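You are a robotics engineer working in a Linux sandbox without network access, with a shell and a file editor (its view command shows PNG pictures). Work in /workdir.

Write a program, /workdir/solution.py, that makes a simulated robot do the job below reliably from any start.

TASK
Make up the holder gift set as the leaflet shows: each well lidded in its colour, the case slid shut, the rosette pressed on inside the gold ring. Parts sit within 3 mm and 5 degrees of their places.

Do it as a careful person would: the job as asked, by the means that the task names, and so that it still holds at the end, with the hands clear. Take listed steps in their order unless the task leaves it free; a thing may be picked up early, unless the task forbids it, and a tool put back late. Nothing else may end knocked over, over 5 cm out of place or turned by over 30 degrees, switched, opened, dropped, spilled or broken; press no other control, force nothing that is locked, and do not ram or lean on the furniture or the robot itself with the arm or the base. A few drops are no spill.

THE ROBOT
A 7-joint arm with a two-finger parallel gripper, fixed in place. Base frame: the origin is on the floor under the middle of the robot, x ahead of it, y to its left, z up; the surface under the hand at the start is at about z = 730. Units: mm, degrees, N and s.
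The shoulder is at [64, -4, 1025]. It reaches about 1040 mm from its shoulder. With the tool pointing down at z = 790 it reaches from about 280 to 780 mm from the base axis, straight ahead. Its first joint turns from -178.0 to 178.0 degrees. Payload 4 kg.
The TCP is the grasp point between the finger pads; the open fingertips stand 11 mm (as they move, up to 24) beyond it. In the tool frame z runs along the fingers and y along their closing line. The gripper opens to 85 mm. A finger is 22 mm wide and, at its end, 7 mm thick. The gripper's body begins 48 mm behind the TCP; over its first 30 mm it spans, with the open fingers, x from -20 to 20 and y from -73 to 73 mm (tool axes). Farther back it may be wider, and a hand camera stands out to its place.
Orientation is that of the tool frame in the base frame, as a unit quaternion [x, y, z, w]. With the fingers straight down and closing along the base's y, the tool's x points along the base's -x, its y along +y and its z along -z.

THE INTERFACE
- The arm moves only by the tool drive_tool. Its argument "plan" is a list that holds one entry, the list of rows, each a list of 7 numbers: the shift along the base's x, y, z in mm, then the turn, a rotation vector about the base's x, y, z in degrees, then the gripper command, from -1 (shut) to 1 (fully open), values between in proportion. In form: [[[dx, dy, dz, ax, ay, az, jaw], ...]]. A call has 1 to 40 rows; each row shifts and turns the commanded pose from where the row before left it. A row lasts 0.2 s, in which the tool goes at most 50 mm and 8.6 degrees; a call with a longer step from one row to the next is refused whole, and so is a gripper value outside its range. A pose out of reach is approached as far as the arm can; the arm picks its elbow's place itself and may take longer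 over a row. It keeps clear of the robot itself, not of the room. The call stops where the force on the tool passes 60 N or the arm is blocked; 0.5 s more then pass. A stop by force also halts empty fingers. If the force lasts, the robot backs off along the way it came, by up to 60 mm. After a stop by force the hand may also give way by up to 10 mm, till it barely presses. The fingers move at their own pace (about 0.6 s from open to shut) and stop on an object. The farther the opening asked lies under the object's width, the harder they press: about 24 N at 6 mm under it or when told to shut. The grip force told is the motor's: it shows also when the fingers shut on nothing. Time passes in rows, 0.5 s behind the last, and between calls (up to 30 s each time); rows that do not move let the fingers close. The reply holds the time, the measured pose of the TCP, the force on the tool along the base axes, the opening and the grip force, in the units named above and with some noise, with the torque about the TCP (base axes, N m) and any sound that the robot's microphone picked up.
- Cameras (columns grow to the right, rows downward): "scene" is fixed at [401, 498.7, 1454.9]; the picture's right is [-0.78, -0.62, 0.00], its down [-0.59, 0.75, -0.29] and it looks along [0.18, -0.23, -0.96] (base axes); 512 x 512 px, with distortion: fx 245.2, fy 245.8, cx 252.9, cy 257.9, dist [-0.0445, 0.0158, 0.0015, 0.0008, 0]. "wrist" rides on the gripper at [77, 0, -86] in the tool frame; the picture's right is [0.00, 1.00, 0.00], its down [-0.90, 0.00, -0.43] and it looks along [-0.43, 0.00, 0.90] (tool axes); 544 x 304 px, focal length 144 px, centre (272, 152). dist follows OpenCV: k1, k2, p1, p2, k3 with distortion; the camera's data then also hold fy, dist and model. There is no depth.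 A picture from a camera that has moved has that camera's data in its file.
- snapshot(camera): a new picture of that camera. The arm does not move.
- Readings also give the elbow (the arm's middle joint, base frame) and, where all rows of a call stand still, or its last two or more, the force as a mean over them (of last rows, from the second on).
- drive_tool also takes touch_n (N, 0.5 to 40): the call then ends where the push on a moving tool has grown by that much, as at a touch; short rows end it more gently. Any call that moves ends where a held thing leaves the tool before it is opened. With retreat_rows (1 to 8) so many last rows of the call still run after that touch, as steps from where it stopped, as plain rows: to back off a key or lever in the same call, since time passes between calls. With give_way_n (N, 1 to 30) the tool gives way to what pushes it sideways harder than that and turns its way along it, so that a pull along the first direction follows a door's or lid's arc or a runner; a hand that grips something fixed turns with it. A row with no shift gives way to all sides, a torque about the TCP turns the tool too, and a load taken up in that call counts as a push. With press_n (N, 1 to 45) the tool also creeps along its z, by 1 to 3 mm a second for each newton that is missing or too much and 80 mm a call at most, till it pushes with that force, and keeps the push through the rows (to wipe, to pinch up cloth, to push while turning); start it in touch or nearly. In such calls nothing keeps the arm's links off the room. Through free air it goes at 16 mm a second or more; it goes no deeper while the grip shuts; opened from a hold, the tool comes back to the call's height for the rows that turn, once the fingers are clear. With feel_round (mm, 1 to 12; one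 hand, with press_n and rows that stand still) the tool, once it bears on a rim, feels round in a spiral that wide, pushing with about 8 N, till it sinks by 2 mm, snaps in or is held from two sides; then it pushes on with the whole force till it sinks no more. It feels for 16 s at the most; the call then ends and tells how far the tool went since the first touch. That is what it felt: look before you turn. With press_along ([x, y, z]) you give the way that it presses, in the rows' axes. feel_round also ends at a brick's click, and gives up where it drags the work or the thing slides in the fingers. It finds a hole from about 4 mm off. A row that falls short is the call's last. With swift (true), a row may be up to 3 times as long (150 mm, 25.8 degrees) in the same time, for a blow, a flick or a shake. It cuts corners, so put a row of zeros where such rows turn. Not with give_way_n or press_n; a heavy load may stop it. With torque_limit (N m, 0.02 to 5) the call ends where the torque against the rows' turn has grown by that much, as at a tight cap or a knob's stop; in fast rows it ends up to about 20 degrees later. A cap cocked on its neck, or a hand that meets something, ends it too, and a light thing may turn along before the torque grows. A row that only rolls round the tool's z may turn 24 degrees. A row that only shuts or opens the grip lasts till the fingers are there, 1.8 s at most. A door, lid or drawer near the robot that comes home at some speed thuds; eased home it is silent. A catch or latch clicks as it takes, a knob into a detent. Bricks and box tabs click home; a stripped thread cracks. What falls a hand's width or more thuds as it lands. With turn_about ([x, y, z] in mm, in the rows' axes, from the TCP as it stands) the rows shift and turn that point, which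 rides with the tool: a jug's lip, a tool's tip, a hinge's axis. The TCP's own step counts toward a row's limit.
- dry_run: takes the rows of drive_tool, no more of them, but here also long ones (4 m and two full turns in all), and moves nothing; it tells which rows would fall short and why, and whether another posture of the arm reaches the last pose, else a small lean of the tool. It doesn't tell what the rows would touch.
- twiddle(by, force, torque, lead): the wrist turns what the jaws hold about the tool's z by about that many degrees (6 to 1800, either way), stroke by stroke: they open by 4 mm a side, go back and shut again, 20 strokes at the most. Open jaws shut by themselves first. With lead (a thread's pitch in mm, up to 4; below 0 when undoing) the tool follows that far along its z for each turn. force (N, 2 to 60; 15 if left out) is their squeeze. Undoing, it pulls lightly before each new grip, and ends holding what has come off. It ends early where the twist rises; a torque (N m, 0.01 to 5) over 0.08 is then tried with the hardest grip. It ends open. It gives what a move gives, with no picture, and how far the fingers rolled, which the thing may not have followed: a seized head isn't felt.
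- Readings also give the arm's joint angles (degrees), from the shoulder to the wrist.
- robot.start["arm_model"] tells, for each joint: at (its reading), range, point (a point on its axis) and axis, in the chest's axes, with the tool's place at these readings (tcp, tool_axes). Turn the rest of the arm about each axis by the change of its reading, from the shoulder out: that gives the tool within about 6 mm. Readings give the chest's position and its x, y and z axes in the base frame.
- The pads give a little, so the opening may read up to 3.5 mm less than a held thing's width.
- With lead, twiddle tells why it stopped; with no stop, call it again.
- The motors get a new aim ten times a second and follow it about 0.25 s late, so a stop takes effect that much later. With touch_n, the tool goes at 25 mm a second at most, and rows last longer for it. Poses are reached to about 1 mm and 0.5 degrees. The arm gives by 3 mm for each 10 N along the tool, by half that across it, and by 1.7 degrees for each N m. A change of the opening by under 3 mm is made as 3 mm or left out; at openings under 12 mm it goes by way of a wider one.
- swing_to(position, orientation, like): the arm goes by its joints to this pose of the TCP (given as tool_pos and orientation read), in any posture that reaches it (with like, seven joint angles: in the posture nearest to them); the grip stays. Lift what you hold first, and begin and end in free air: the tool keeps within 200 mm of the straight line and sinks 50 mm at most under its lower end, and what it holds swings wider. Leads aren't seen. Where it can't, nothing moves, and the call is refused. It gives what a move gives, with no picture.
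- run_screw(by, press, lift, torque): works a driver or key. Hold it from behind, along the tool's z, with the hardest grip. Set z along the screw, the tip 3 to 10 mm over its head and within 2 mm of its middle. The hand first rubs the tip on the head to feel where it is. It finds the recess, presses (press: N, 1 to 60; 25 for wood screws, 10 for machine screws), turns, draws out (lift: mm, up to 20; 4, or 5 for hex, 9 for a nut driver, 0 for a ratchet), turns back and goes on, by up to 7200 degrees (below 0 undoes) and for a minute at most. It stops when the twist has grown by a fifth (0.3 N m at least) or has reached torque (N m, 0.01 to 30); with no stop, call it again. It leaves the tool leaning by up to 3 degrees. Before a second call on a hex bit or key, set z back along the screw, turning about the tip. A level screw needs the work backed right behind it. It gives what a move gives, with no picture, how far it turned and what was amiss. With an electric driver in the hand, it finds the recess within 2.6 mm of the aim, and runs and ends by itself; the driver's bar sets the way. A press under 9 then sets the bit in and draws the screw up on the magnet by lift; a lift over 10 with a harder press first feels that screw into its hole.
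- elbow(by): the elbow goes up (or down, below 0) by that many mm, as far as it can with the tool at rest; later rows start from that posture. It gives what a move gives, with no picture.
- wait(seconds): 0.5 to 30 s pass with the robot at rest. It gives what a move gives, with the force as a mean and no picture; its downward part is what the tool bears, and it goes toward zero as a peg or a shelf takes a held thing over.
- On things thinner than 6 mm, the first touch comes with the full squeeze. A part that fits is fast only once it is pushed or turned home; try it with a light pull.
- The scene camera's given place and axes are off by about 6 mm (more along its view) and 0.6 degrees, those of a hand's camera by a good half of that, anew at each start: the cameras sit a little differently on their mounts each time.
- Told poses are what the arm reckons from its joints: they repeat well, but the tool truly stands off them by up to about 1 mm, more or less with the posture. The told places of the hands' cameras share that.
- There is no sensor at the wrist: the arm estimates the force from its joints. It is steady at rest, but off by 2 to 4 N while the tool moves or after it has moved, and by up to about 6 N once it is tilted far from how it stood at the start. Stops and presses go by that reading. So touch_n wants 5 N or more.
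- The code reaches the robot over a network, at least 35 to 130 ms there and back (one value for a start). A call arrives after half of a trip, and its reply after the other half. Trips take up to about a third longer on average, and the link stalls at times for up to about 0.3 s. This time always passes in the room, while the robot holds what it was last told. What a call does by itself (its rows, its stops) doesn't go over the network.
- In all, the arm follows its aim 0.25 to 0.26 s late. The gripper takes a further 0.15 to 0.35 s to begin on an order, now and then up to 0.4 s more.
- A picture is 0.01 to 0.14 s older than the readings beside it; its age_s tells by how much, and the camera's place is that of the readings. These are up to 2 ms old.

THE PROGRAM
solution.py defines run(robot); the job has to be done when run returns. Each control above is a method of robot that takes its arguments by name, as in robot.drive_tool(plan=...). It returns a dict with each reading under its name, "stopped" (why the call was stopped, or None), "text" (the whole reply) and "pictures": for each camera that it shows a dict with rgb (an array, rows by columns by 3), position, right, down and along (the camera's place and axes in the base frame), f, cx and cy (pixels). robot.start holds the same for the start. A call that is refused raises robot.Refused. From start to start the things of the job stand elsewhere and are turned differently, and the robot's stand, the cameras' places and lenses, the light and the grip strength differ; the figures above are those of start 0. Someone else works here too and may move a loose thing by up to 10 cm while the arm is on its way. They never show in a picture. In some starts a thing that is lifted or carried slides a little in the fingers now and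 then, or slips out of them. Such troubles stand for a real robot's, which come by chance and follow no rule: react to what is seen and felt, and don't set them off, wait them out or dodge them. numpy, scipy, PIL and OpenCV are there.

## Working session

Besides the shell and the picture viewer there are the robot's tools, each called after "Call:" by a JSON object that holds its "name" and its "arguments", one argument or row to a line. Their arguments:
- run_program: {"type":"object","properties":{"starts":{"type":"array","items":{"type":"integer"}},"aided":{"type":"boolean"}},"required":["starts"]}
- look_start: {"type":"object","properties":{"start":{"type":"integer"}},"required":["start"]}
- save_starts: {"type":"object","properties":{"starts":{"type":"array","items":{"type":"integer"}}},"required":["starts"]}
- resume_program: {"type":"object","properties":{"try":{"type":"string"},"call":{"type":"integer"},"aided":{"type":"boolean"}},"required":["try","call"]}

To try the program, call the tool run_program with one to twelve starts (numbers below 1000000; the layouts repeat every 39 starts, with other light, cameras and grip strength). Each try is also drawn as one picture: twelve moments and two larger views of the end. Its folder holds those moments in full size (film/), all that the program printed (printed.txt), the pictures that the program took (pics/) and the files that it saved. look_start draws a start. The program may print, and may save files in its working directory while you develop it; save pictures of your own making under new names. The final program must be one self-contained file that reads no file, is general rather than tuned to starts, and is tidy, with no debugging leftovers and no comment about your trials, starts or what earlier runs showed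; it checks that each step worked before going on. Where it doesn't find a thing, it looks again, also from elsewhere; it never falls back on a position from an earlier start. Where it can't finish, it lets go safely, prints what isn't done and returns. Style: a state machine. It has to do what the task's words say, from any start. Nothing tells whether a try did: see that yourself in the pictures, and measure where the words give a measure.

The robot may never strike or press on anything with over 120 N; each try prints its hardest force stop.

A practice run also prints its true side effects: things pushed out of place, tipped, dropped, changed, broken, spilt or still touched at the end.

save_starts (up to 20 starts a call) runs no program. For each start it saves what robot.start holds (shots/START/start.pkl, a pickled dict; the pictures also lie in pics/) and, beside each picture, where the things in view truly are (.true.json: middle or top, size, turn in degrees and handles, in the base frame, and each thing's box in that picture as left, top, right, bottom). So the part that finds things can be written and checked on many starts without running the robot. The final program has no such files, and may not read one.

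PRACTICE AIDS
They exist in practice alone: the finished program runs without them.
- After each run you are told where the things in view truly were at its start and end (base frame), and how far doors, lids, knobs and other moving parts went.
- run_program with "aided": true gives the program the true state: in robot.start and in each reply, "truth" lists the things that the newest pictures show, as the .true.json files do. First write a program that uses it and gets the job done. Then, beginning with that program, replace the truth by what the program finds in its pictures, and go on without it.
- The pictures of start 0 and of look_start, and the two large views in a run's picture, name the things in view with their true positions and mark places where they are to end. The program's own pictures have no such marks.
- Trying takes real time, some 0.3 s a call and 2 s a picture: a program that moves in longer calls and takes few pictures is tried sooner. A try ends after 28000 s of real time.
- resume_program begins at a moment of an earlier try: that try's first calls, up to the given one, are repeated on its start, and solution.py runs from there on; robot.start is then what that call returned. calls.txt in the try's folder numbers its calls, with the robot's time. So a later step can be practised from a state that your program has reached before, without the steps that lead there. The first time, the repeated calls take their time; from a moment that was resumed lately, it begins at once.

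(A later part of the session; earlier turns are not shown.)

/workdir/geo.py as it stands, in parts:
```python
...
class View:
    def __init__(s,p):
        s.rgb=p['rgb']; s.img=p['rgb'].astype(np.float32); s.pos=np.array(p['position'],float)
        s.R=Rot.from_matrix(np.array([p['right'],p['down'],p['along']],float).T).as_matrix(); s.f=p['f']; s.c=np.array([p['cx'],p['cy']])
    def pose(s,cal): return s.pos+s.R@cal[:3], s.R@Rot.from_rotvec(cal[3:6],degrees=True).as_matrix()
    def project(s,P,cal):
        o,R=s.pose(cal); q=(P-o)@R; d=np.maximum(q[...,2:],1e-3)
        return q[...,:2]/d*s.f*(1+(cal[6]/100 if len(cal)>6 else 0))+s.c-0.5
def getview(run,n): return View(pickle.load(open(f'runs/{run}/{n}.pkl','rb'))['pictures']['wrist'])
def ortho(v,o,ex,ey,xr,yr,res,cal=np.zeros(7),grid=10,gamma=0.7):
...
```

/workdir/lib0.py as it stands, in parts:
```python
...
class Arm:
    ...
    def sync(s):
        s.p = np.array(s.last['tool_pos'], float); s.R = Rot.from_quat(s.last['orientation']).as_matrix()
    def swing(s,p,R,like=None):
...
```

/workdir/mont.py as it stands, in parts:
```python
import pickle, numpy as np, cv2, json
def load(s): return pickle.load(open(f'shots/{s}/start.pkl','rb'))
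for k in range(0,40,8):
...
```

View /workdir/view/v.png

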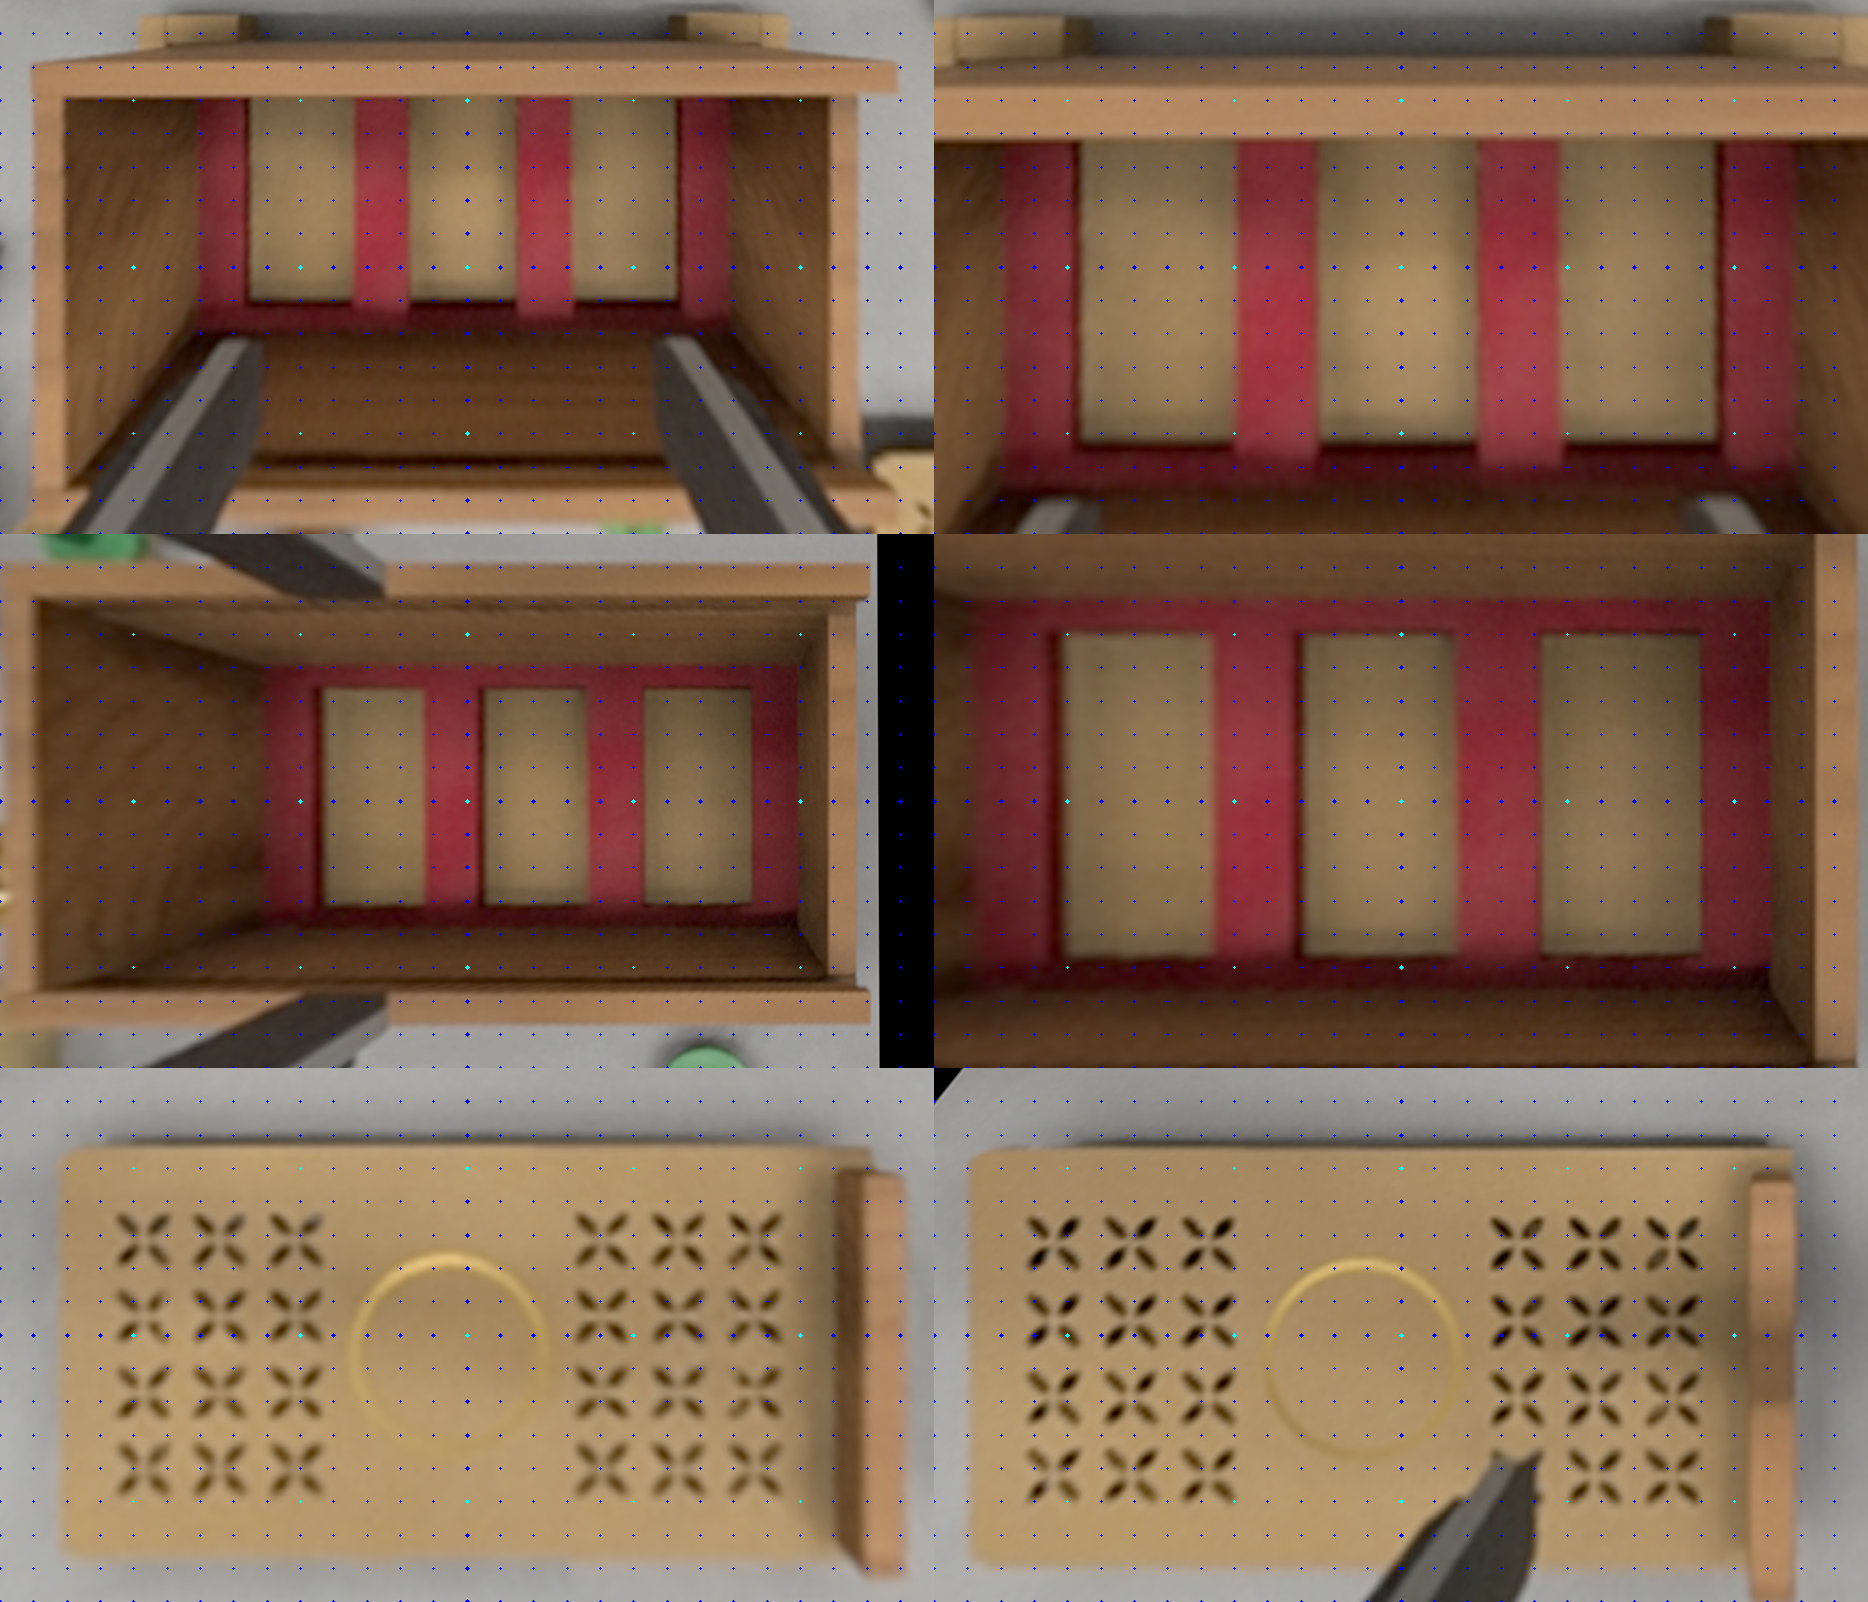

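```bash
cd /workdir; cat >> geo.py <<'E'

WARM=(1,0,-1); RED=(1,-1,0); GB=(0,1,-1); LUM=(.4,.4,.2); NOTRED=(-.3,1,-.3)
class Model:
    def __init__(s): s.P=[];s.T=[];s.N=[];s.F=[];s.tag=[];s.boxes=[]
    def line(s,a,b,inward,feat,n,tag='',trim=2.5):
        a=np.array(a,float);b=np.array(b,float);L=np.linalg.norm(b-a);t=(b-a)/L
        for k in np.linspace(trim,L-trim,n): s.P.append(a+t*k);s.T.append(t);s.N.append(inward);s.F.append(feat);s.tag.append(tag)
    def ring(s,c,r,sign,feat,n,tag='',r2=None,rot=0):
        r2=r if r2 is None else r2; Rz=Rot.from_euler('z',rot,degrees=True).as_matrix()
        for a in np.arange(n)*2*np.pi/n:
            t=np.array([-r*np.sin(a),r2*np.cos(a),0]);t=Rz@t/np.linalg.norm(t)
            s.P.append(np.array(c)+Rz@np.array([r*np.cos(a),r2*np.sin(a),0]));s.T.append(t);s.N.append(sign*np.cross(Z,t));s.F.append(feat);s.tag.append(tag)
    def done(s):
        for k in 'PTNF': setattr(s,k,np.array(getattr(s,k),float))
        s.tag=np.array(s.tag); return s
def hidden(o,P,boxes):
    h=np.zeros(len(P),bool); d=o-P; d[np.abs(d)<1e-9]=1e-9
    for lo,hi in boxes:
        a=(np.array(lo)-P)/d;b=(np.array(hi)-P)/d
        h|=np.maximum(np.minimum(a,b).max(1),0)<np.minimum(np.maximum(a,b).min(1),1)
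    return h
def pose_of(x): return np.array(x[:3]),Rot.from_euler('ZYX',x[3:6],degrees=True).as_matrix()
def measure(v,cal,m,x,reach,thr=6):
    p,R=pose_of(x);P=m.P@R.T+p;o,Rc=v.pose(cal)
    uv=v.project(P,cal);t=v.project(P+m.T@R.T*.3,cal)-uv;t/=np.linalg.norm(t,axis=1)[:,None]+1e-9
    n=np.c_[-t[:,1],t[:,0]];k=((v.project(P+m.N@R.T*.3,cal)-uv)*n).sum(1);n*=np.sign(k)[:,None]
    ok=((P-o)@Rc[:,2]>20)&(uv[:,0]>4)&(uv[:,0]<540)&(uv[:,1]>4)&(uv[:,1]<300)&~hidden((o-p)@R,m.P,m.boxes)&(np.abs(k)>.3*.15)
    s=np.arange(-reach-2,reach+2.01,.5)
    pr=0
    for a in (-1,0,1):
        g=(uv[:,None]+s[None,:,None]*n[:,None]+a*t[:,None]).astype(np.float32)
        pr=pr+cv2.remap(v.img,g[...,0],g[...,1],cv2.INTER_CUBIC,borderMode=cv2.BORDER_REPLICATE)/3
    inside=pr
    pr=(pr*m.F[:,None]).sum(2)
    g=pr[:,4:]-pr[:,:-4]+pr[:,3:-1]-pr[:,1:-3];g/=3;s=s[2:-2]
    pk=(g[:,1:-1]>=g[:,:-2])&(g[:,1:-1]>g[:,2:])
    sc=np.where(pk,g[:,1:-1]*np.exp(-.5*(s[1:-1]/(reach*.8))**2),-1);i=sc.argmax(1)+1;r=np.arange(len(i))
    a,b,c=g[r,i-1],g[r,i],g[r,i+1]
    off=s[i]+.25*(a-c)/np.minimum(a-2*b+c,-1e-6)
    vis=ok.copy()
    ok&=(sc.max(1)>0)&(b>thr)
    return np.where(ok)[0],(uv+off[:,None]*n)[ok],n[ok],b[ok]
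def joint(views,objs,dims,free,cal,freecal=True,reaches=(6,4,3,2,2),wob=0.3):
    """objs: list of [modelfn, x, freeidx, view indexes]"""
    dims=dict(dims);cal=np.array(cal,float);W=np.zeros((len(views),3))
    for reach in reaches:
        ms={o[0]:o[0](dims) for o in objs}
        obs=[(k,j,*measure(views[j],cal+np.r_[W[j],0,0,0,0],ms[o[0]],o[1],reach)) for k,o in enumerate(objs) for j in o[3]]
        cache={}
        def unpack(z):
            d=dict(dims);d.update(zip(free,z[:len(free)]));i=len(free);c=cal.copy()
            if freecal: c=z[i:i+7];i+=7
            xs=[]
            for o in objs:
                x=np.array(o[1],float);x[o[2]]=z[i:i+len(o[2])];i+=len(o[2]);xs.append(x)
            return d,c,xs,z[i:].reshape(-1,3)
        def res(z,split=False):
            d,c,xs,w=unpack(z);key=tuple(z[:len(free)])
            if key not in cache: cache[key]={f:f(d) for f in ms}
            out=[]
            for k,j,idx,uv,n,b in obs:
                p,R=pose_of(xs[k]);P=cache[key][objs[k][0]].P[idx]@R.T+p
                out.append(((views[j].project(P,c+np.r_[w[j],0,0,0,0])-uv)*n).sum(1))
            if split: return out
            return np.concatenate(out+[w.ravel()/wob*.5,[c[6]*2],np.array([d[k]-dims[k] for k in free])*.02])
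        z0=np.r_[[dims[k] for k in free],cal if freecal else [],np.concatenate([np.array(o[1],float)[o[2]] for o in objs]),W.ravel()]
        r=least_squares(res,z0,loss='cauchy',f_scale=reach*.15,max_nfev=12,x_scale='jac')
        dims,cal,xs,W=unpack(r.x)
        for o,x in zip(objs,xs): o[1]=x
    out=res(r.x,True)
    print('cal',cal.round(2),'mad',np.median(np.abs(np.concatenate(out))).round(3),'W',np.abs(W).max().round(2)); print({k:round(float(dims[k]),2) for k in free})
    for o in objs: print(o[0].__name__,o[1].round(2))
    return dims,cal,obs,out,W
def overlay(v,cal,objs,dims,sc=3,obs=None):
    im=cv2.resize(v.rgb,None,fx=sc,fy=sc,interpolation=cv2.INTER_CUBIC)
    for o in objs:
        m=o[0](dims);p,R=pose_of(o[1]);h=hidden((v.pose(cal)[0]-p)@R,m.P,m.boxes)
        for q in v.project(m.P[~h]@R.T+p,cal):
            if np.abs(q).max()<2000: cv2.circle(im,tuple(((q+.5)*sc-.5).round().astype(int)),1,(0,255,255),-1)
    return im
X=np.array([1.,0,0]);Y=np.array([0,1.,0])
def case(d):
    m=Model();L,Wd,H,t,he=d['cL'],d['cW'],d['cH'],d['ct'],d['che']
    for s in (-1,1):
        m.line((-L,s*Wd,H),(L,s*Wd,H),-s*Y,WARM,30,'out');m.line((-L+t,s*(Wd-d['cts']),H),(L,s*(Wd-d['cts']),H),s*Y,GB,30,'in')
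        m.line((L,s*Wd,H),(L,s*(Wd-t),H),-X,WARM,2,'tip',3)
        m.boxes.append(((-L+.4,min(s*(Wd-.4),s*(Wd-t+.4)),0),(L-.4,max(s*(Wd-.4),s*(Wd-t+.4)),H-.4)))
    m.line((-L,-Wd,H),(-L,Wd,H),X,WARM,20,'endo');m.line((-L+t,-Wd+t,H),(-L+t,Wd-t,H),-X,GB,20,'endi')
    m.line((L,-Wd+t,he),(L,Wd-t,he),-X,WARM,20,'sillo');m.line((L-t,-Wd+t,he),(L-t,Wd-t,he),X,GB,20,'silli')
    m.boxes+=[((-L+.4,-Wd+1,0),(-L+t-.4,Wd-1,H-.4)),((L-t+.4,-Wd+1,0),(L-.4,Wd-1,he-.4))]
    a,b=d['pw'],d['pl']
    for k in (-1,0,1):
        c=k*d['pp']
        for s in (-1,1):
            for z,f,tag in [(d['ph'],NOTRED,'ptop'),(d['pf'],NOTRED,'pbot')]:
                m.line((c+s*a,-b,z),(c+s*a,b,z),-s*X,f,12,f'{tag}x{k}{s}');m.line((c-a,s*b,z),(c+a,s*b,z),-s*Y,f,6,f'{tag}y{k}{s}')
    m.done()
    return m
def block(d):
    m=Model();a,b,h=d['ba'],d['bb'],d['bh']
    for s in (-1,1):
        m.line((-a,s*b,h),(a,s*b,h),-s*Y,LUM,14,'side',4);m.line((s*a,-b,h),(s*a,b,h),-s*X,LUM,7,'end',4)
        m.ring((s*d['wp'],0,h),d['wr'],-1,LUM,24,'well')
    return m.done()
def knob_fn(feat):
    def knob(d):
        m=Model();m.ring((0,0,d['kz']),d['kr'],1,feat,36,'disc');m.ring((0,0,d['kh']),d['kt'],1,LUM,16,'top')
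        m.boxes.append(((-7,-7,12),(7,7,d['kh']-.5)))
        return m.done()
    return knob
def lid(d):
    m=Model();a,b=d['la'],d['lb']
    for s in (-1,1):
        m.line((-a+d['lc'],s*b,0),(a,s*b,0),-s*Y,WARM,30,'side')
        m.line((d['hx0'],s*d['hy'],d['hz']),(d['hx1'],s*d['hy'],d['hz']),-s*Y,RED,3,'lipend')
    m.line((-a,-b+5,0),(-a,b-5,0),X,WARM,16,'front')
    m.line((d['hx0'],-d['hy'],d['hz']),(d['hx0'],d['hy'],d['hz']),X,RED,16,'lipin');m.line((d['hx1'],-d['hy'],d['hz']),(d['hx1'],d['hy'],d['hz']),-X,RED,16,'lipout')
    for s in (-1,1):
        for i in range(3):
            for j in range(4):
                c=np.array([d['fx']+s*(d['f0']+i*d['fp']),(j-1.5)*d['fq'],0])
                for k in range(4):
                    an=45+90*k;m.ring(c+d['fr']*np.array([np.cos(np.radians(an)),np.sin(np.radians(an)),0]),d['fa'],-1,WARM,4,'pet',d['fb'],an)
    m.boxes.append(((d['hx0']+.4,-d['hy']+.4,0.3),(d['hx1']-.4,d['hy']-.4,d['hz']-.4)))
    return m.done()
DIMS=dict(cL=122,cW=65,cH=73,ct=9,cts=9,che=64,pw=23.5,pl=47,pp=70,ph=12,pf=6,ba=46,bb=22.5,bh=33,wp=22.5,wr=19,kz=7,kr=21,kh=25.5,kt=6.5,
 la=117,lb=59.5,lc=6,hx0=107,hx1=117,hy=55,hz=16,fx=0,f0=45,fp=22.5,fq=22.5,fr=6,fa=4.5,fb=2)
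E
cat > fit1.py <<'E'
from geo import *
import geo
run='006_start13'
names=['c0','c1','c2','c3','c4','c5','c6','l1','c8']
views=[getview(run,n) for n in names]
def rim(d):
    m=case(d);k=~np.char.startswith(m.tag,'p')
    for a in ['P','T','N','F','tag']: setattr(m,a,getattr(m,a)[k])
    return m
o=[[rim,[525.4,355.7,730,-45,0,0],[0,1,3],range(3)]]
d,cal,*_=joint(views[:3],o,DIMS,[],np.zeros(7),reaches=(8,6,4,3),wob=.01)
o[0][3]=range(len(views))
d,cal,*_=joint(views,o,DIMS,['ct','cts','che','cL','cW'],cal,reaches=(5,3,2,2))
pickle.dump((d,cal,o[0][1]),open('fit1.pkl','wb'))
o[0][0]=case
ims=[overlay(views[i],cal,o,d,3)[:700,350:1300] for i in (4,5,3,6)]
cv2.imwrite('view/v.png',np.vstack([np.hstack(ims[:2]),np.hstack(ims[2:])])[...,::-1])
E
time python3 fit1.py
```

```text
cal [-29.15  -1.73  10.44  -0.1    9.62 -20.89  -1.56] mad 0.173 W 0.0
{}
rim [525.69 357.51 730.   -21.95   0.     0.  ]
cal [-28.91  -0.93   7.99   0.19   9.43 -20.04  -0.15] mad 0.121 W 0.88
{'ct': 8.84, 'cts': 9.66, 'che': 61.42, 'cL': 121.69, 'cW': 64.96}
rim [526.46 356.92 730.   -22.82   0.     0.  ]
real	0m2.278s
user	0m3.538s
sys	0m0.130s
```

View /workdir/view/v.png

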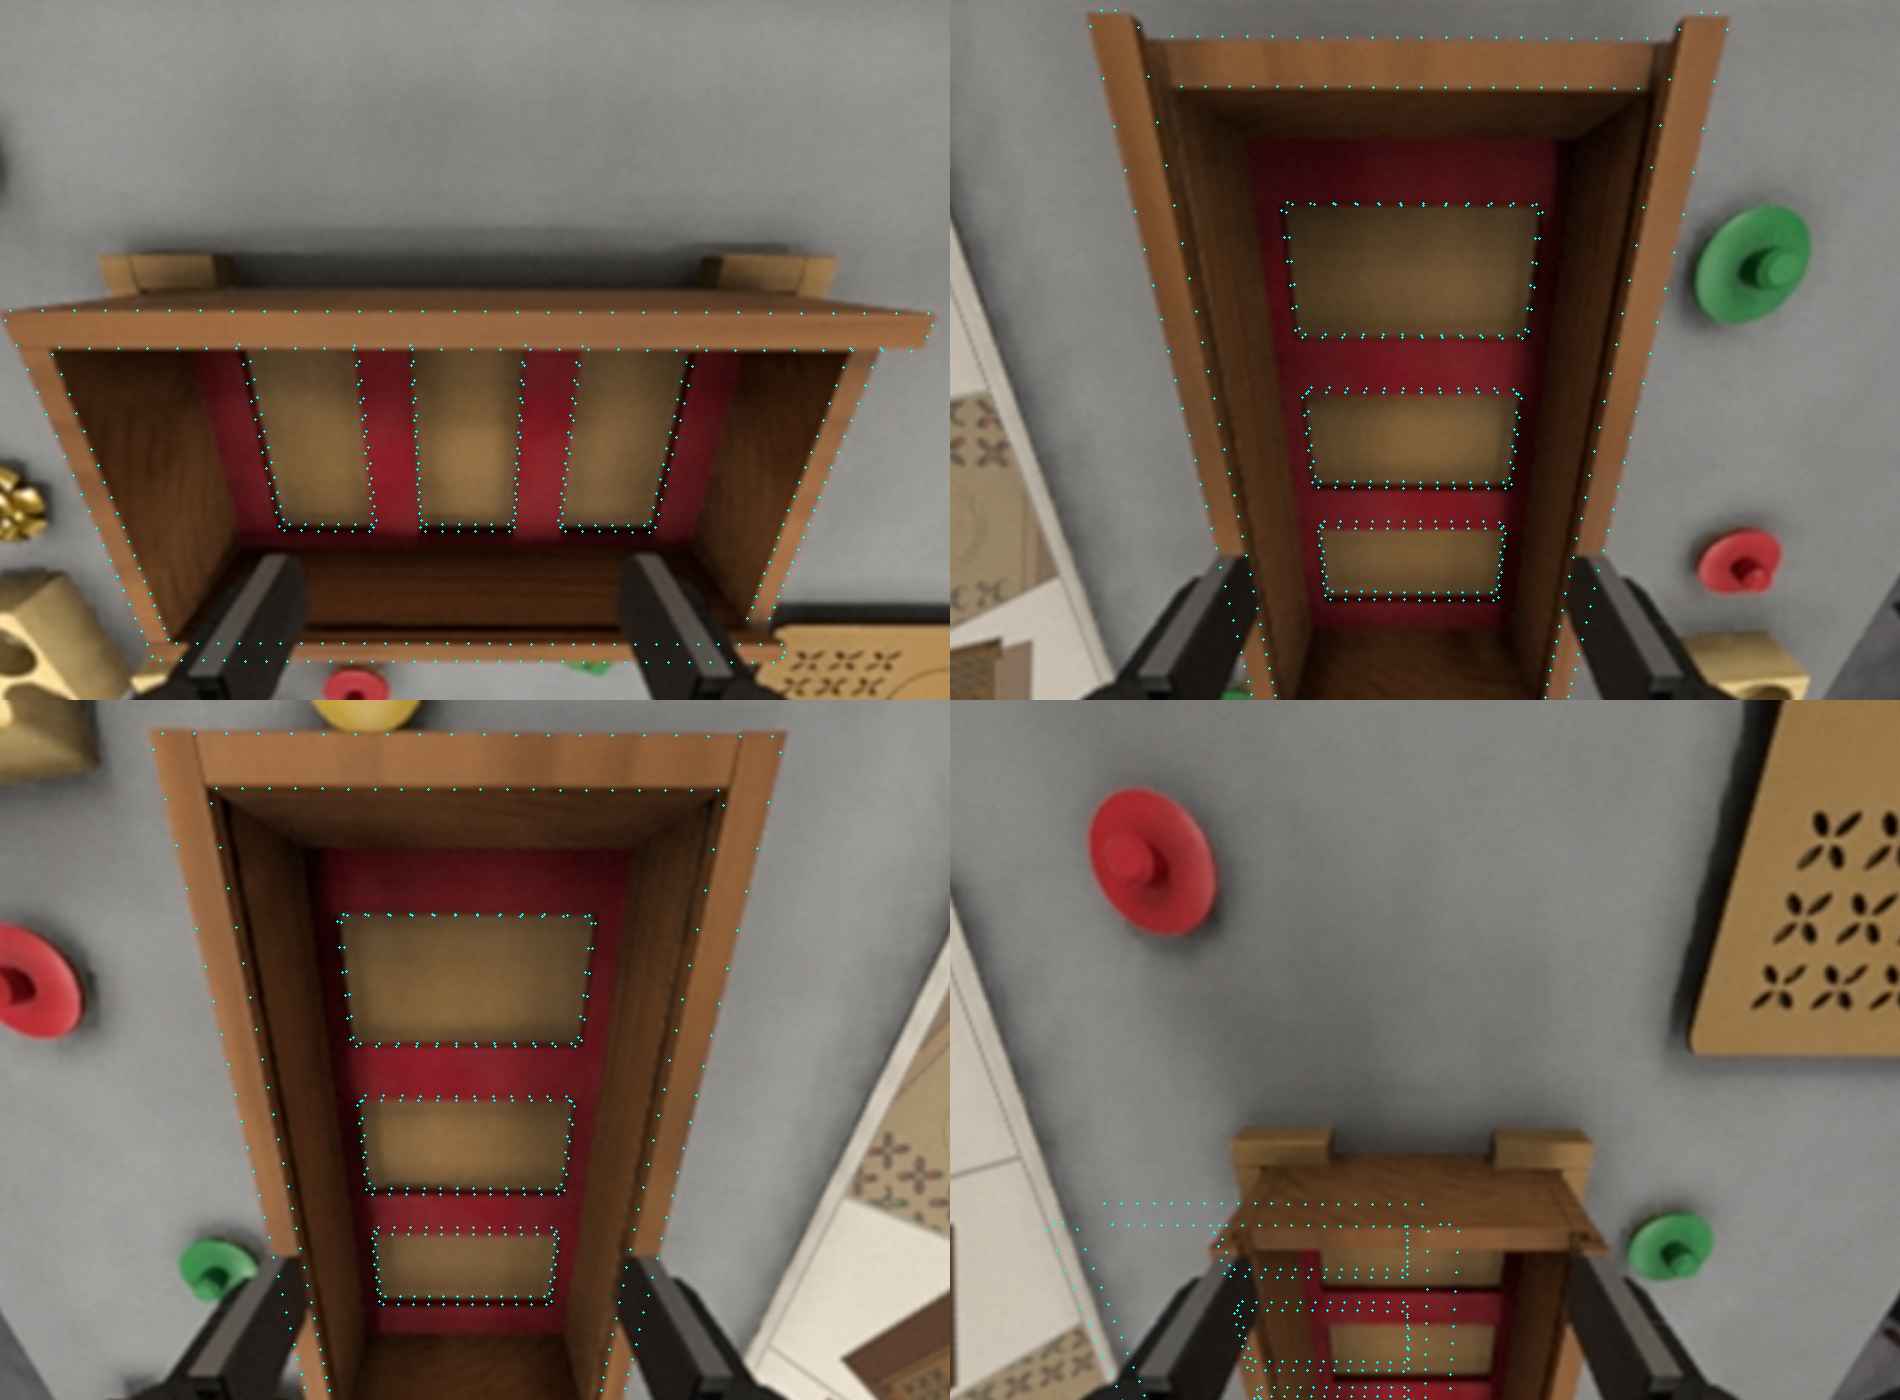

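```bash
cd /workdir; python3 - <<'E'
import re
s=open('geo.py').read()
s=s.replace("[c[6]*2],","[c[6]*2],c[:3]/3*.5,c[3:6]/.4*.5,")
s=s.replace("""                m.line((c+s*a,-b,z),(c+s*a,b,z),-s*X,f,12,f'{tag}x{k}{s}');m.line((c-a,s*b,z),(c+a,s*b,z),-s*Y,f,6,f'{tag}y{k}{s}')
""","""                m.line((c+s*a,-b,z),(c+s*a,b,z),-s*X,f,12,tag);m.line((c-a,s*b,z),(c+a,s*b,z),-s*Y,f,6,tag)
""")
s=s.replace("    s=np.arange(-reach-2","    ol=(o-p)@R;facing=((ol-m.P)*m.N).sum(1)>0\n    ok&=~((m.tag=='ptop')&facing)&~((m.tag=='pbot')&~facing)\n    s=np.arange(-reach-2")
open('geo.py','w').write(s)
E
cat > fit1.py <<'E'
from geo import *
run='006_start13'
names=['c0','c1','c2','c3','c4','c5','c6','l1','c8','c7','l0','l2','l3','l4','l5','l6','l7','l8']
views=[getview(run,n) for n in names]
def rim(d):
    m=case(d);k=~np.char.startswith(m.tag,'p')
    for a in ['P','T','N','F','tag']: setattr(m,a,getattr(m,a)[k])
    return m
o=[[rim,[525.4,355.7,730,-45,0,0],[0,1,3],range(3)]]
DIMS.update(che=61.5)
d,cal,*_=joint(views[:3],o,DIMS,[],np.zeros(7),reaches=(8,6,4,3),wob=.01)
o[0][3]=range(10);o[0][0]=case
d,cal,*_=joint(views[:10],o,d,['ct','cts','che','cL','cW','pw','pl','pp','ph','pf'],cal,reaches=(4,3,2,2))
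o.append([lid,[612,33,746,-45,0,0],[0,1,2,3],[7]+list(range(10,18))])
d,cal,obs,out,W=joint(views,o,d,['ct','cts','che','cL','cW','pw','pl','pp','ph','pf','la','lb','hx0','hx1','hy','hz','fx','f0','fp','fq','fr','fa','fb'],cal,reaches=(4,3,2,2,1.5))
print(W.round(1))
pickle.dump((d,cal,o[0][1],o[1][1]),open('fit1.pkl','wb'))
ims=[overlay(views[i],cal+np.r_[W[i],0,0,0,0],o,d,3)[150:700,a:a+950] for i,a in ((6,350),(13,50),(14,350),(16,600))]
cv2.imwrite('view/v.png',np.vstack([np.hstack(ims[:2]),np.hstack(ims[2:])])[...,::-1])
E
time python3 fit1.py
```

```text
cal [ 1.59 -6.47  8.4   0.09 -0.27 -0.14 -1.45] mad 0.134 W 0.0
{}
rim [526.25 356.78 730.   -44.93   0.     0.  ]
cal [ 1.45 -5.94  5.93  0.19 -0.18  0.06 -0.02] mad 0.12 W 0.84
{'ct': 8.93, 'cts': 9.68, 'che': 61.69, 'cL': 121.56, 'cW': 64.95, 'pw': 23.53, 'pl': 47.22, 'pp': 69.88, 'ph': 12.79, 'pf': 7.68}
case [526.12 356.48 730.   -45.09   0.     0.  ]
cal [ 1.33 -6.11  5.75  0.19 -0.17  0.1  -0.12] mad 0.153 W 2.29
{'ct': 8.94, 'cts': 9.7, 'che': 61.62, 'cL': 121.92, 'cW': 65.12, 'pw': 23.61, 'pl': 47.38, 'pp': 70.12, 'ph': 12.52, 'pf': 7.46, 'la': 112.57, 'lb': 59.86, 'hx0': 110.1, 'hx1': 121.68, 'hy': 53.69, 'hz': 15.16, 'fx': -0.14, 'f0': 43.94, 'fp': 22.03, 'fq': 22.0, 'fr': 6.47, 'fa': 3.02, 'fb': 2.04}
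case [526.25 356.57 730.   -45.12   0.     0.  ]
lid [610.02  36.55 745.65 -45.16   0.     0.  ]
[[-0.2  0.   0.1]
 [-0.   0.3 -0.5]
 [-0.4  0.8  0. ]
 [ 0.3 -0.  -0. ]
 [ 0.1 -0.  -0.6]
 [-0.  -0.  -0.4]
 [ 0.   0.4 -0.8]
 [ 0.5  0.1  0.7]
 [-0.1 -0.2  0. ]
 [-0.4  0.3  0. ]
 [-0.2 -0.  -0.4]
 [-0.2  0.   0.3]
 [-0.  -0.2 -0.1]
 [ 0.1 -0.1  0.3]
 [ 0.  -0.  -0. ]
 [-0.   0.5  0. ]
 [ 0.1 -0.3  1.6]
 [ 0.   0.5  2.3]]
real	0m30.789s
user	0m38.982s
sys	0m0.269s
```

View /workdir/view/v.png

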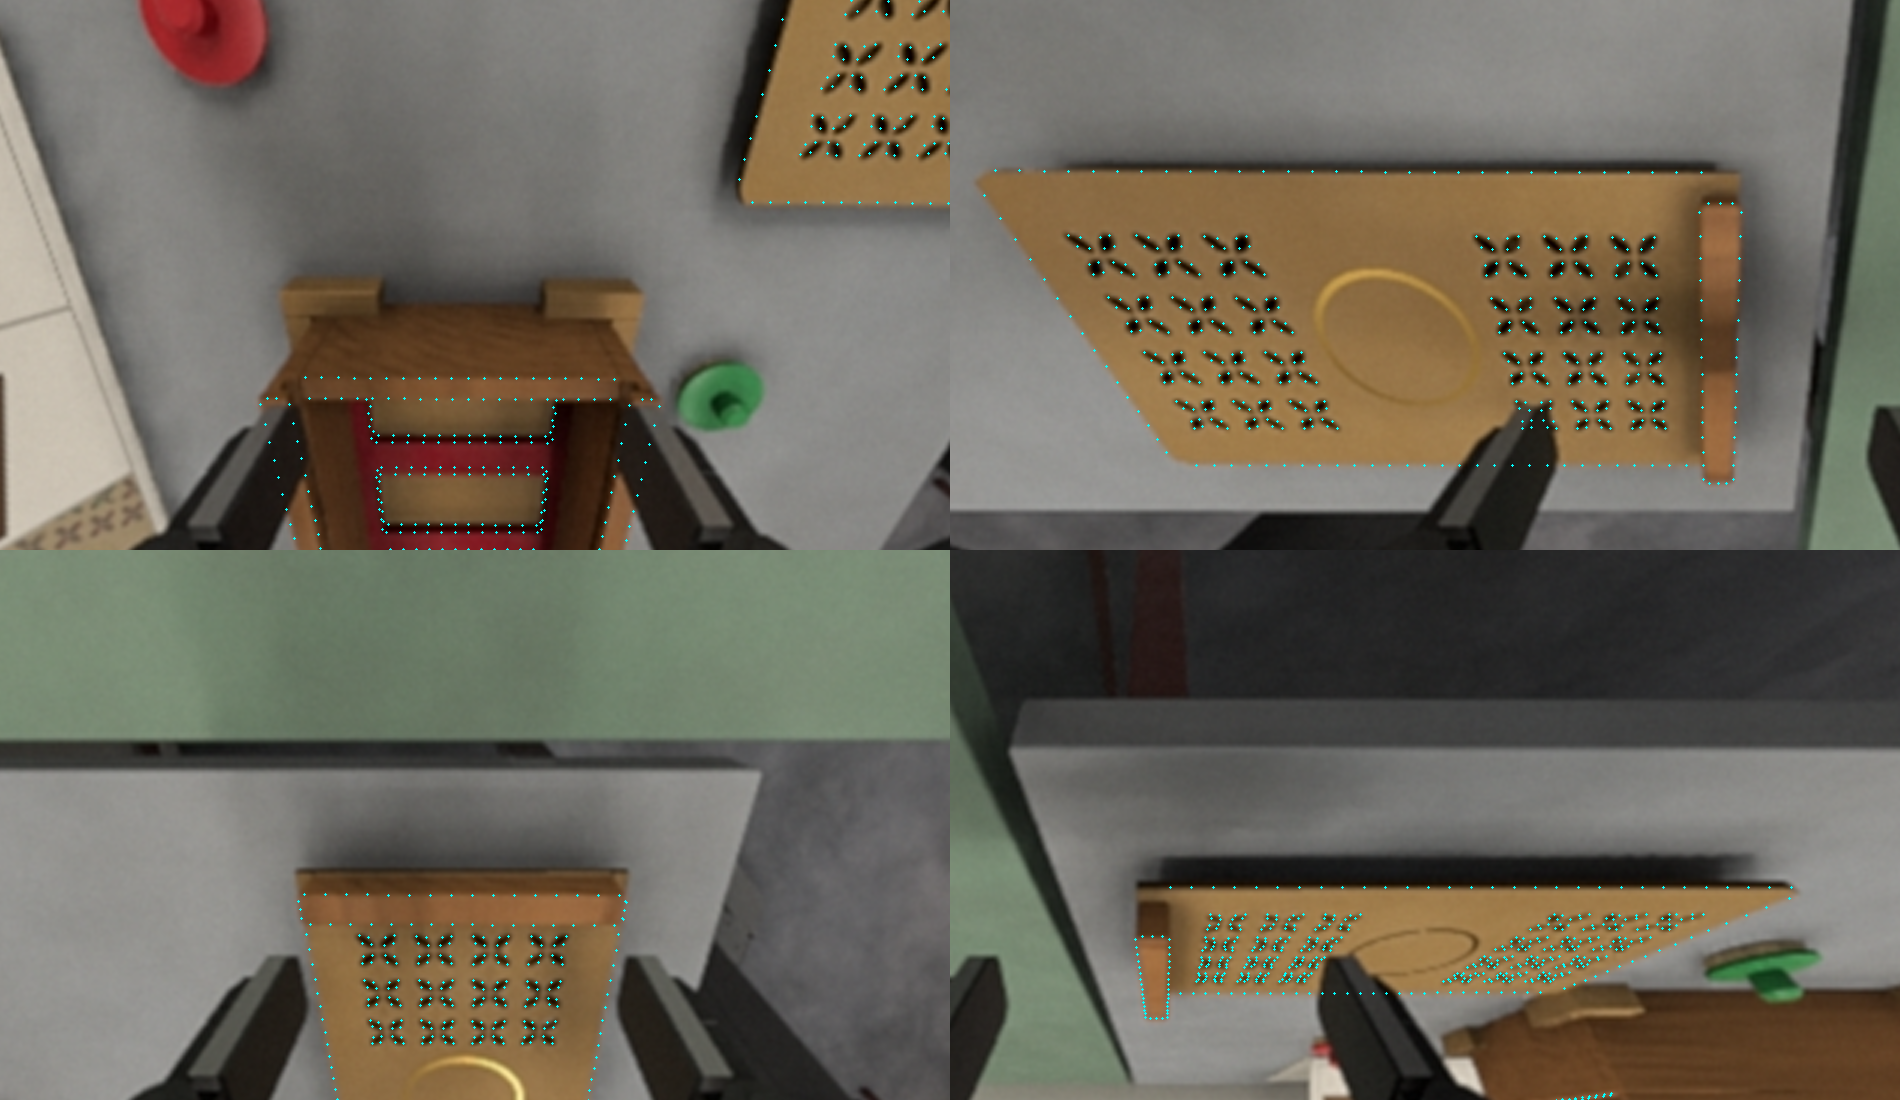

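```bash
cd /workdir; cat > fit2.py <<'E'
from geo import *
run='006_start13'
d,cal,xc,xl=pickle.load(open('fit1.pkl','rb'))
names=['c0','c2','c3','c4','c5','c6','c7','c8','l1','l2','p0','p1','p2','p3','p4','p5']
views=[getview(run,n) for n in names]
ix=lambda *n:[names.index(k) for k in n]
kr=knob_fn(RED);kg=knob_fn((-1,1,0))
o=[[block,[264,434,730,52,0,0],[0,1,3],ix('c0','c2','c3','c4','p0','p4','p5')],[block,[386,642,730,79,0,0],[0,1,3],ix('c0','c2')],
[kr,[355,283,730,0,0,0],[0,1],ix('c5','c8','l1','l2','p0','p1','p2','p3')],[kg,[485,211,730,0,0,0],[0,1],ix('c5','c6','c7','c8','l1','l2')],[kr,[753,253,730,0,0,0],[0,1],ix('c0','c4','c6','c7','c8')],[case,xc,[],range(8)]]
d,cal,obs,out,W=joint(views,o,d,['ba','bb','bh','wp','wr','kz','kr','kh','kt'],cal,freecal=False,reaches=(4,3,2,2,1.5))
ims=[overlay(views[i],cal+np.r_[W[i],0,0,0,0],o,d,4)[b:b+450,a:a+900] for i,a,b in ((6,150,100),(11,700,350),(14,700,400),(12,700,300))]
cv2.imwrite('view/v.png',np.vstack([np.hstack(ims[:2]),np.hstack(ims[2:])])[...,::-1])
pickle.dump(d,open('fit2.pkl','wb'))
for s in range(0,40,3):
    st=pickle.load(open(f'shots/{s}/start.pkl','rb'));v=View(st['pictures']['wrist']);R=Rot.from_quat(st['orientation']).as_matrix()
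    g=v.img.mean(2)
    print(s,((v.pos-st['tool_pos'])@R).round(1),(R.T@v.R)[:,2].round(3))
ims=[cv2.resize(pickle.load(open(f'shots/{s}/start.pkl','rb'))['pictures']['wrist']['rgb'][165:245,160:384],None,fx=2,fy=2) for s in range(8)]
for i in ims: i[36]=(255,0,0);i[:,104]=(255,0,0);i[:,344]=(255,0,0)
cv2.imwrite('view/v2.png',np.vstack([np.hstack(ims[:4]),np.hstack(ims[4:])])[...,::-1])
E
time python3 fit2.py
```

```text
cal [ 1.33 -6.11  5.75  0.19 -0.17  0.1  -0.12] mad 0.137 W 2.31
{'ba': 45.84, 'bb': 22.37, 'bh': 32.59, 'wp': 21.56, 'wr': 19.48, 'kz': 9.38, 'kr': 20.92, 'kh': 25.71, 'kt': 4.93}
block [264.88 435.19 730.    51.79   0.     0.  ]
block [386.39 644.9  730.    79.08   0.     0.  ]
knob [355.71 283.81 730.     0.     0.     0.  ]
knob [485.97 212.43 730.     0.     0.     0.  ]
knob [754.54 252.92 730.     0.     0.     0.  ]
case [526.25 356.57 730.   -45.12   0.     0.  ]
0 [ 77.3  -0.  -88. ] [-0.429 -0.001  0.903]
3 [ 76.5   0.1 -87.6] [-0.429 -0.     0.903]
6 [ 77.5   0.1 -88.2] [-0.429  0.001  0.903]
9 [ 76.7   0.4 -87.3] [-0.431 -0.001  0.903]
12 [ 77.5   0.4 -87.5] [-0.43   0.001  0.903]
15 [ 76.5   0.7 -87.5] [-0.432  0.001  0.902]
18 [ 76.6   0.7 -88.1] [-0.43  -0.001  0.903]
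21 [ 76.3   0.  -87.6] [-0.43  -0.     0.903]
24 [ 77.    0.1 -87.5] [-0.431 -0.001  0.902]
27 [ 77.1   0.1 -87.6] [-0.431 -0.001  0.902]
30 [ 76.8   0.9 -88.1] [-0.431  0.     0.902]
33 [ 76.4   0.1 -87.5] [-0.43   0.     0.903]
36 [ 76.4   0.5 -88.2] [-0.43   0.001  0.903]
39 [ 76.3   0.1 -87.2] [-0.43   0.     0.903]
real	0m10.023s
user	0m14.311s
sys	0m0.222s
```

View /workdir/view/v.png

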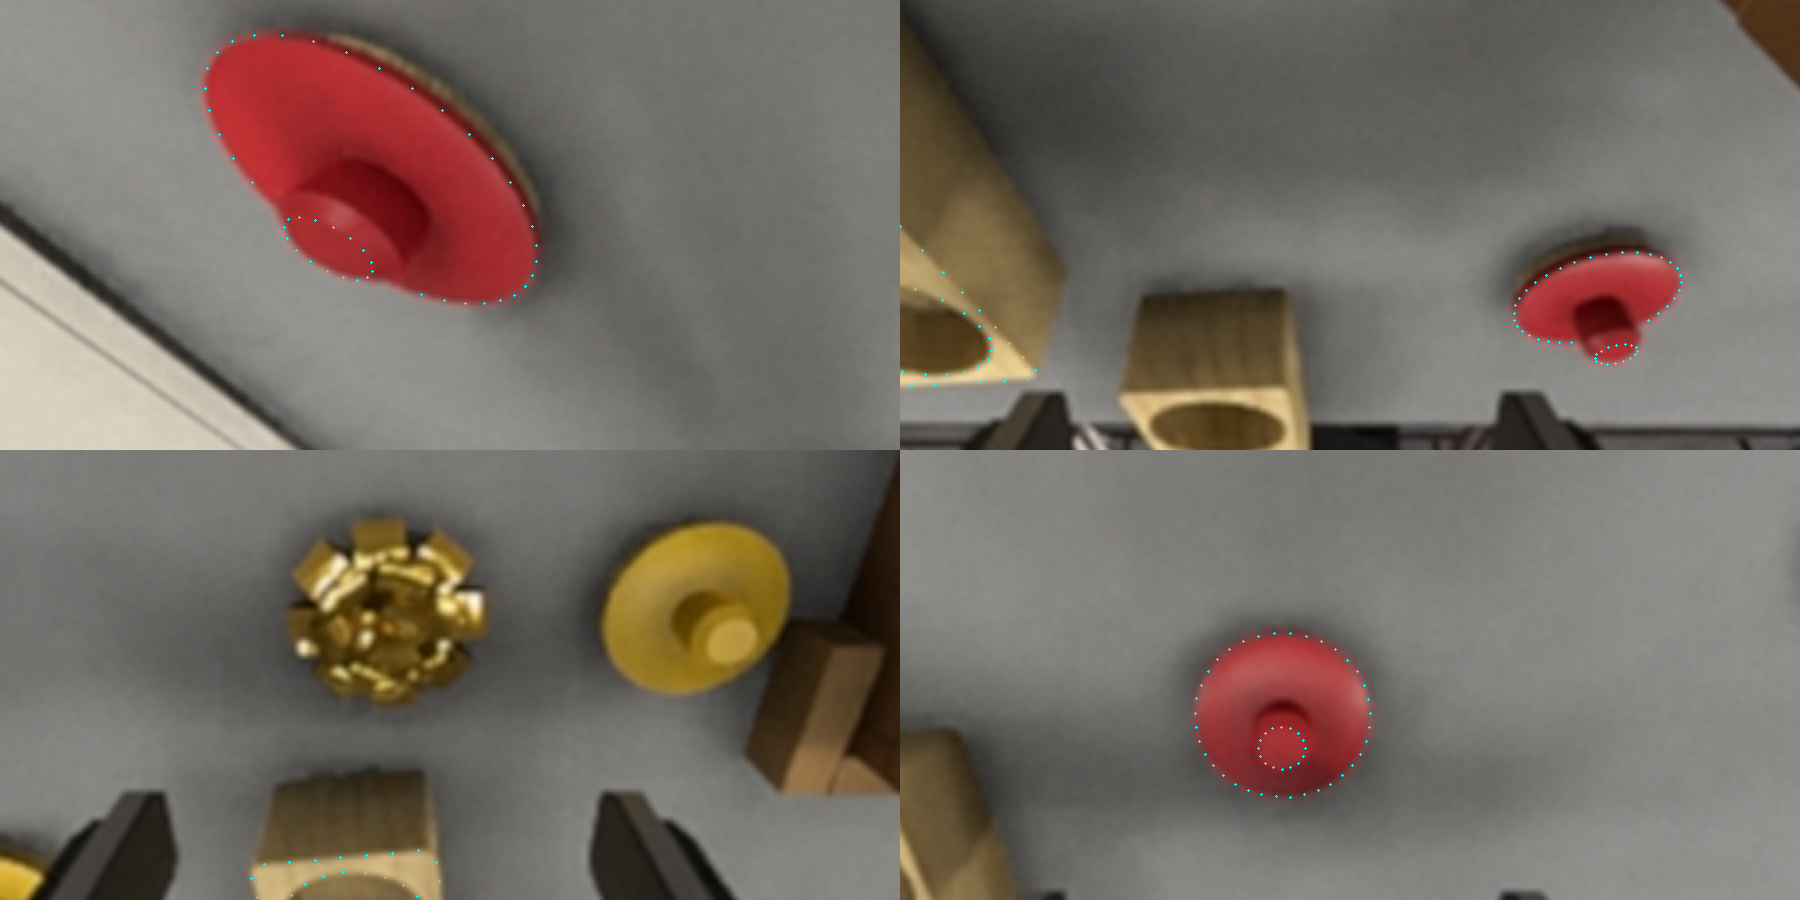

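View /workdir/view/v2.png

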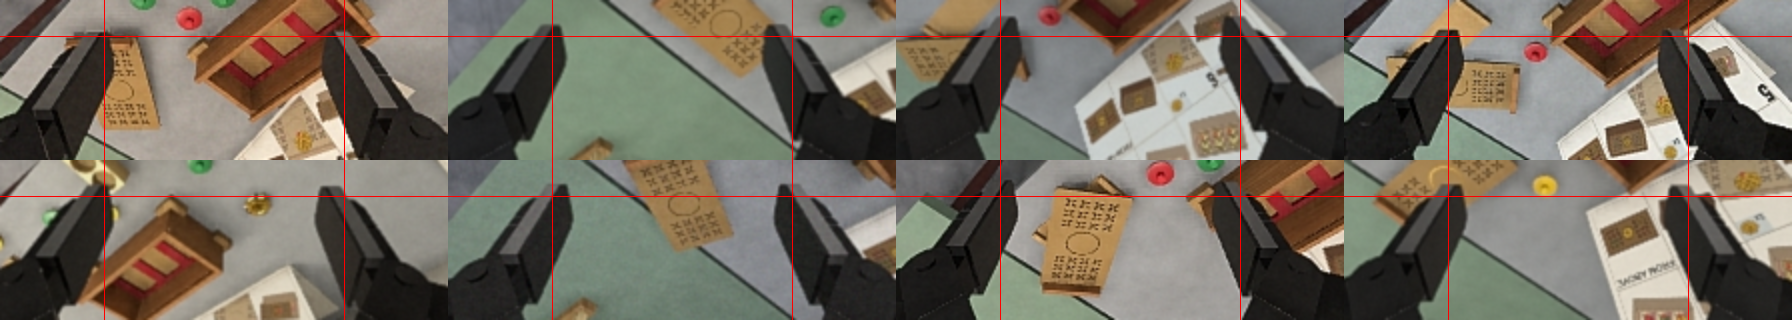

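```bash
cd /workdir; cat > leaf.py <<'E'
from geo import *
ims=[]
for s in range(39):
    p=pickle.load(open(f'shots/{s}/start.pkl','rb'))['pictures']['scene']
    R=np.array([p['right'],p['down'],p['along']]);K=np.array([[p['f'],0,p['cx']],[0,p['fy'],p['cy']],[0,0,1]])
    xs=np.arange(-20,560,1.8);ys=np.arange(330,60,-1.8);up=V*np.sin(np.radians(27))+Z*np.cos(np.radians(27))
    P=V*790+Z*730+xs[None,:,None]*U+ys[:,None,None]*up
    uv=cv2.projectPoints(((P-p['position'])@R.T).reshape(-1,3),np.zeros(3),np.zeros(3),K,np.array(p['dist'],float))[0].reshape(len(ys),len(xs),2).astype(np.float32)
    im=cv2.remap(p['rgb'],uv[...,0],uv[...,1],cv2.INTER_CUBIC).astype(np.float32)
    w=np.percentile(im.reshape(-1,3),90,axis=0);im=im/w*230;g=im.mean(2,keepdims=True);im=np.clip(g+(im-g)*1.8,0,255).astype(np.uint8).copy()
    cv2.putText(im,str(s),(3,15),0,.6,(0,0,255),2);ims.append(im)
ims+=[ims[0]*0]*3
cv2.imwrite('view/v.png',np.vstack([np.hstack(ims[i:i+6]) for i in range(0,42,6)])[...,::-1])
E
python3 leaf.py
```

```text
(no output)
```

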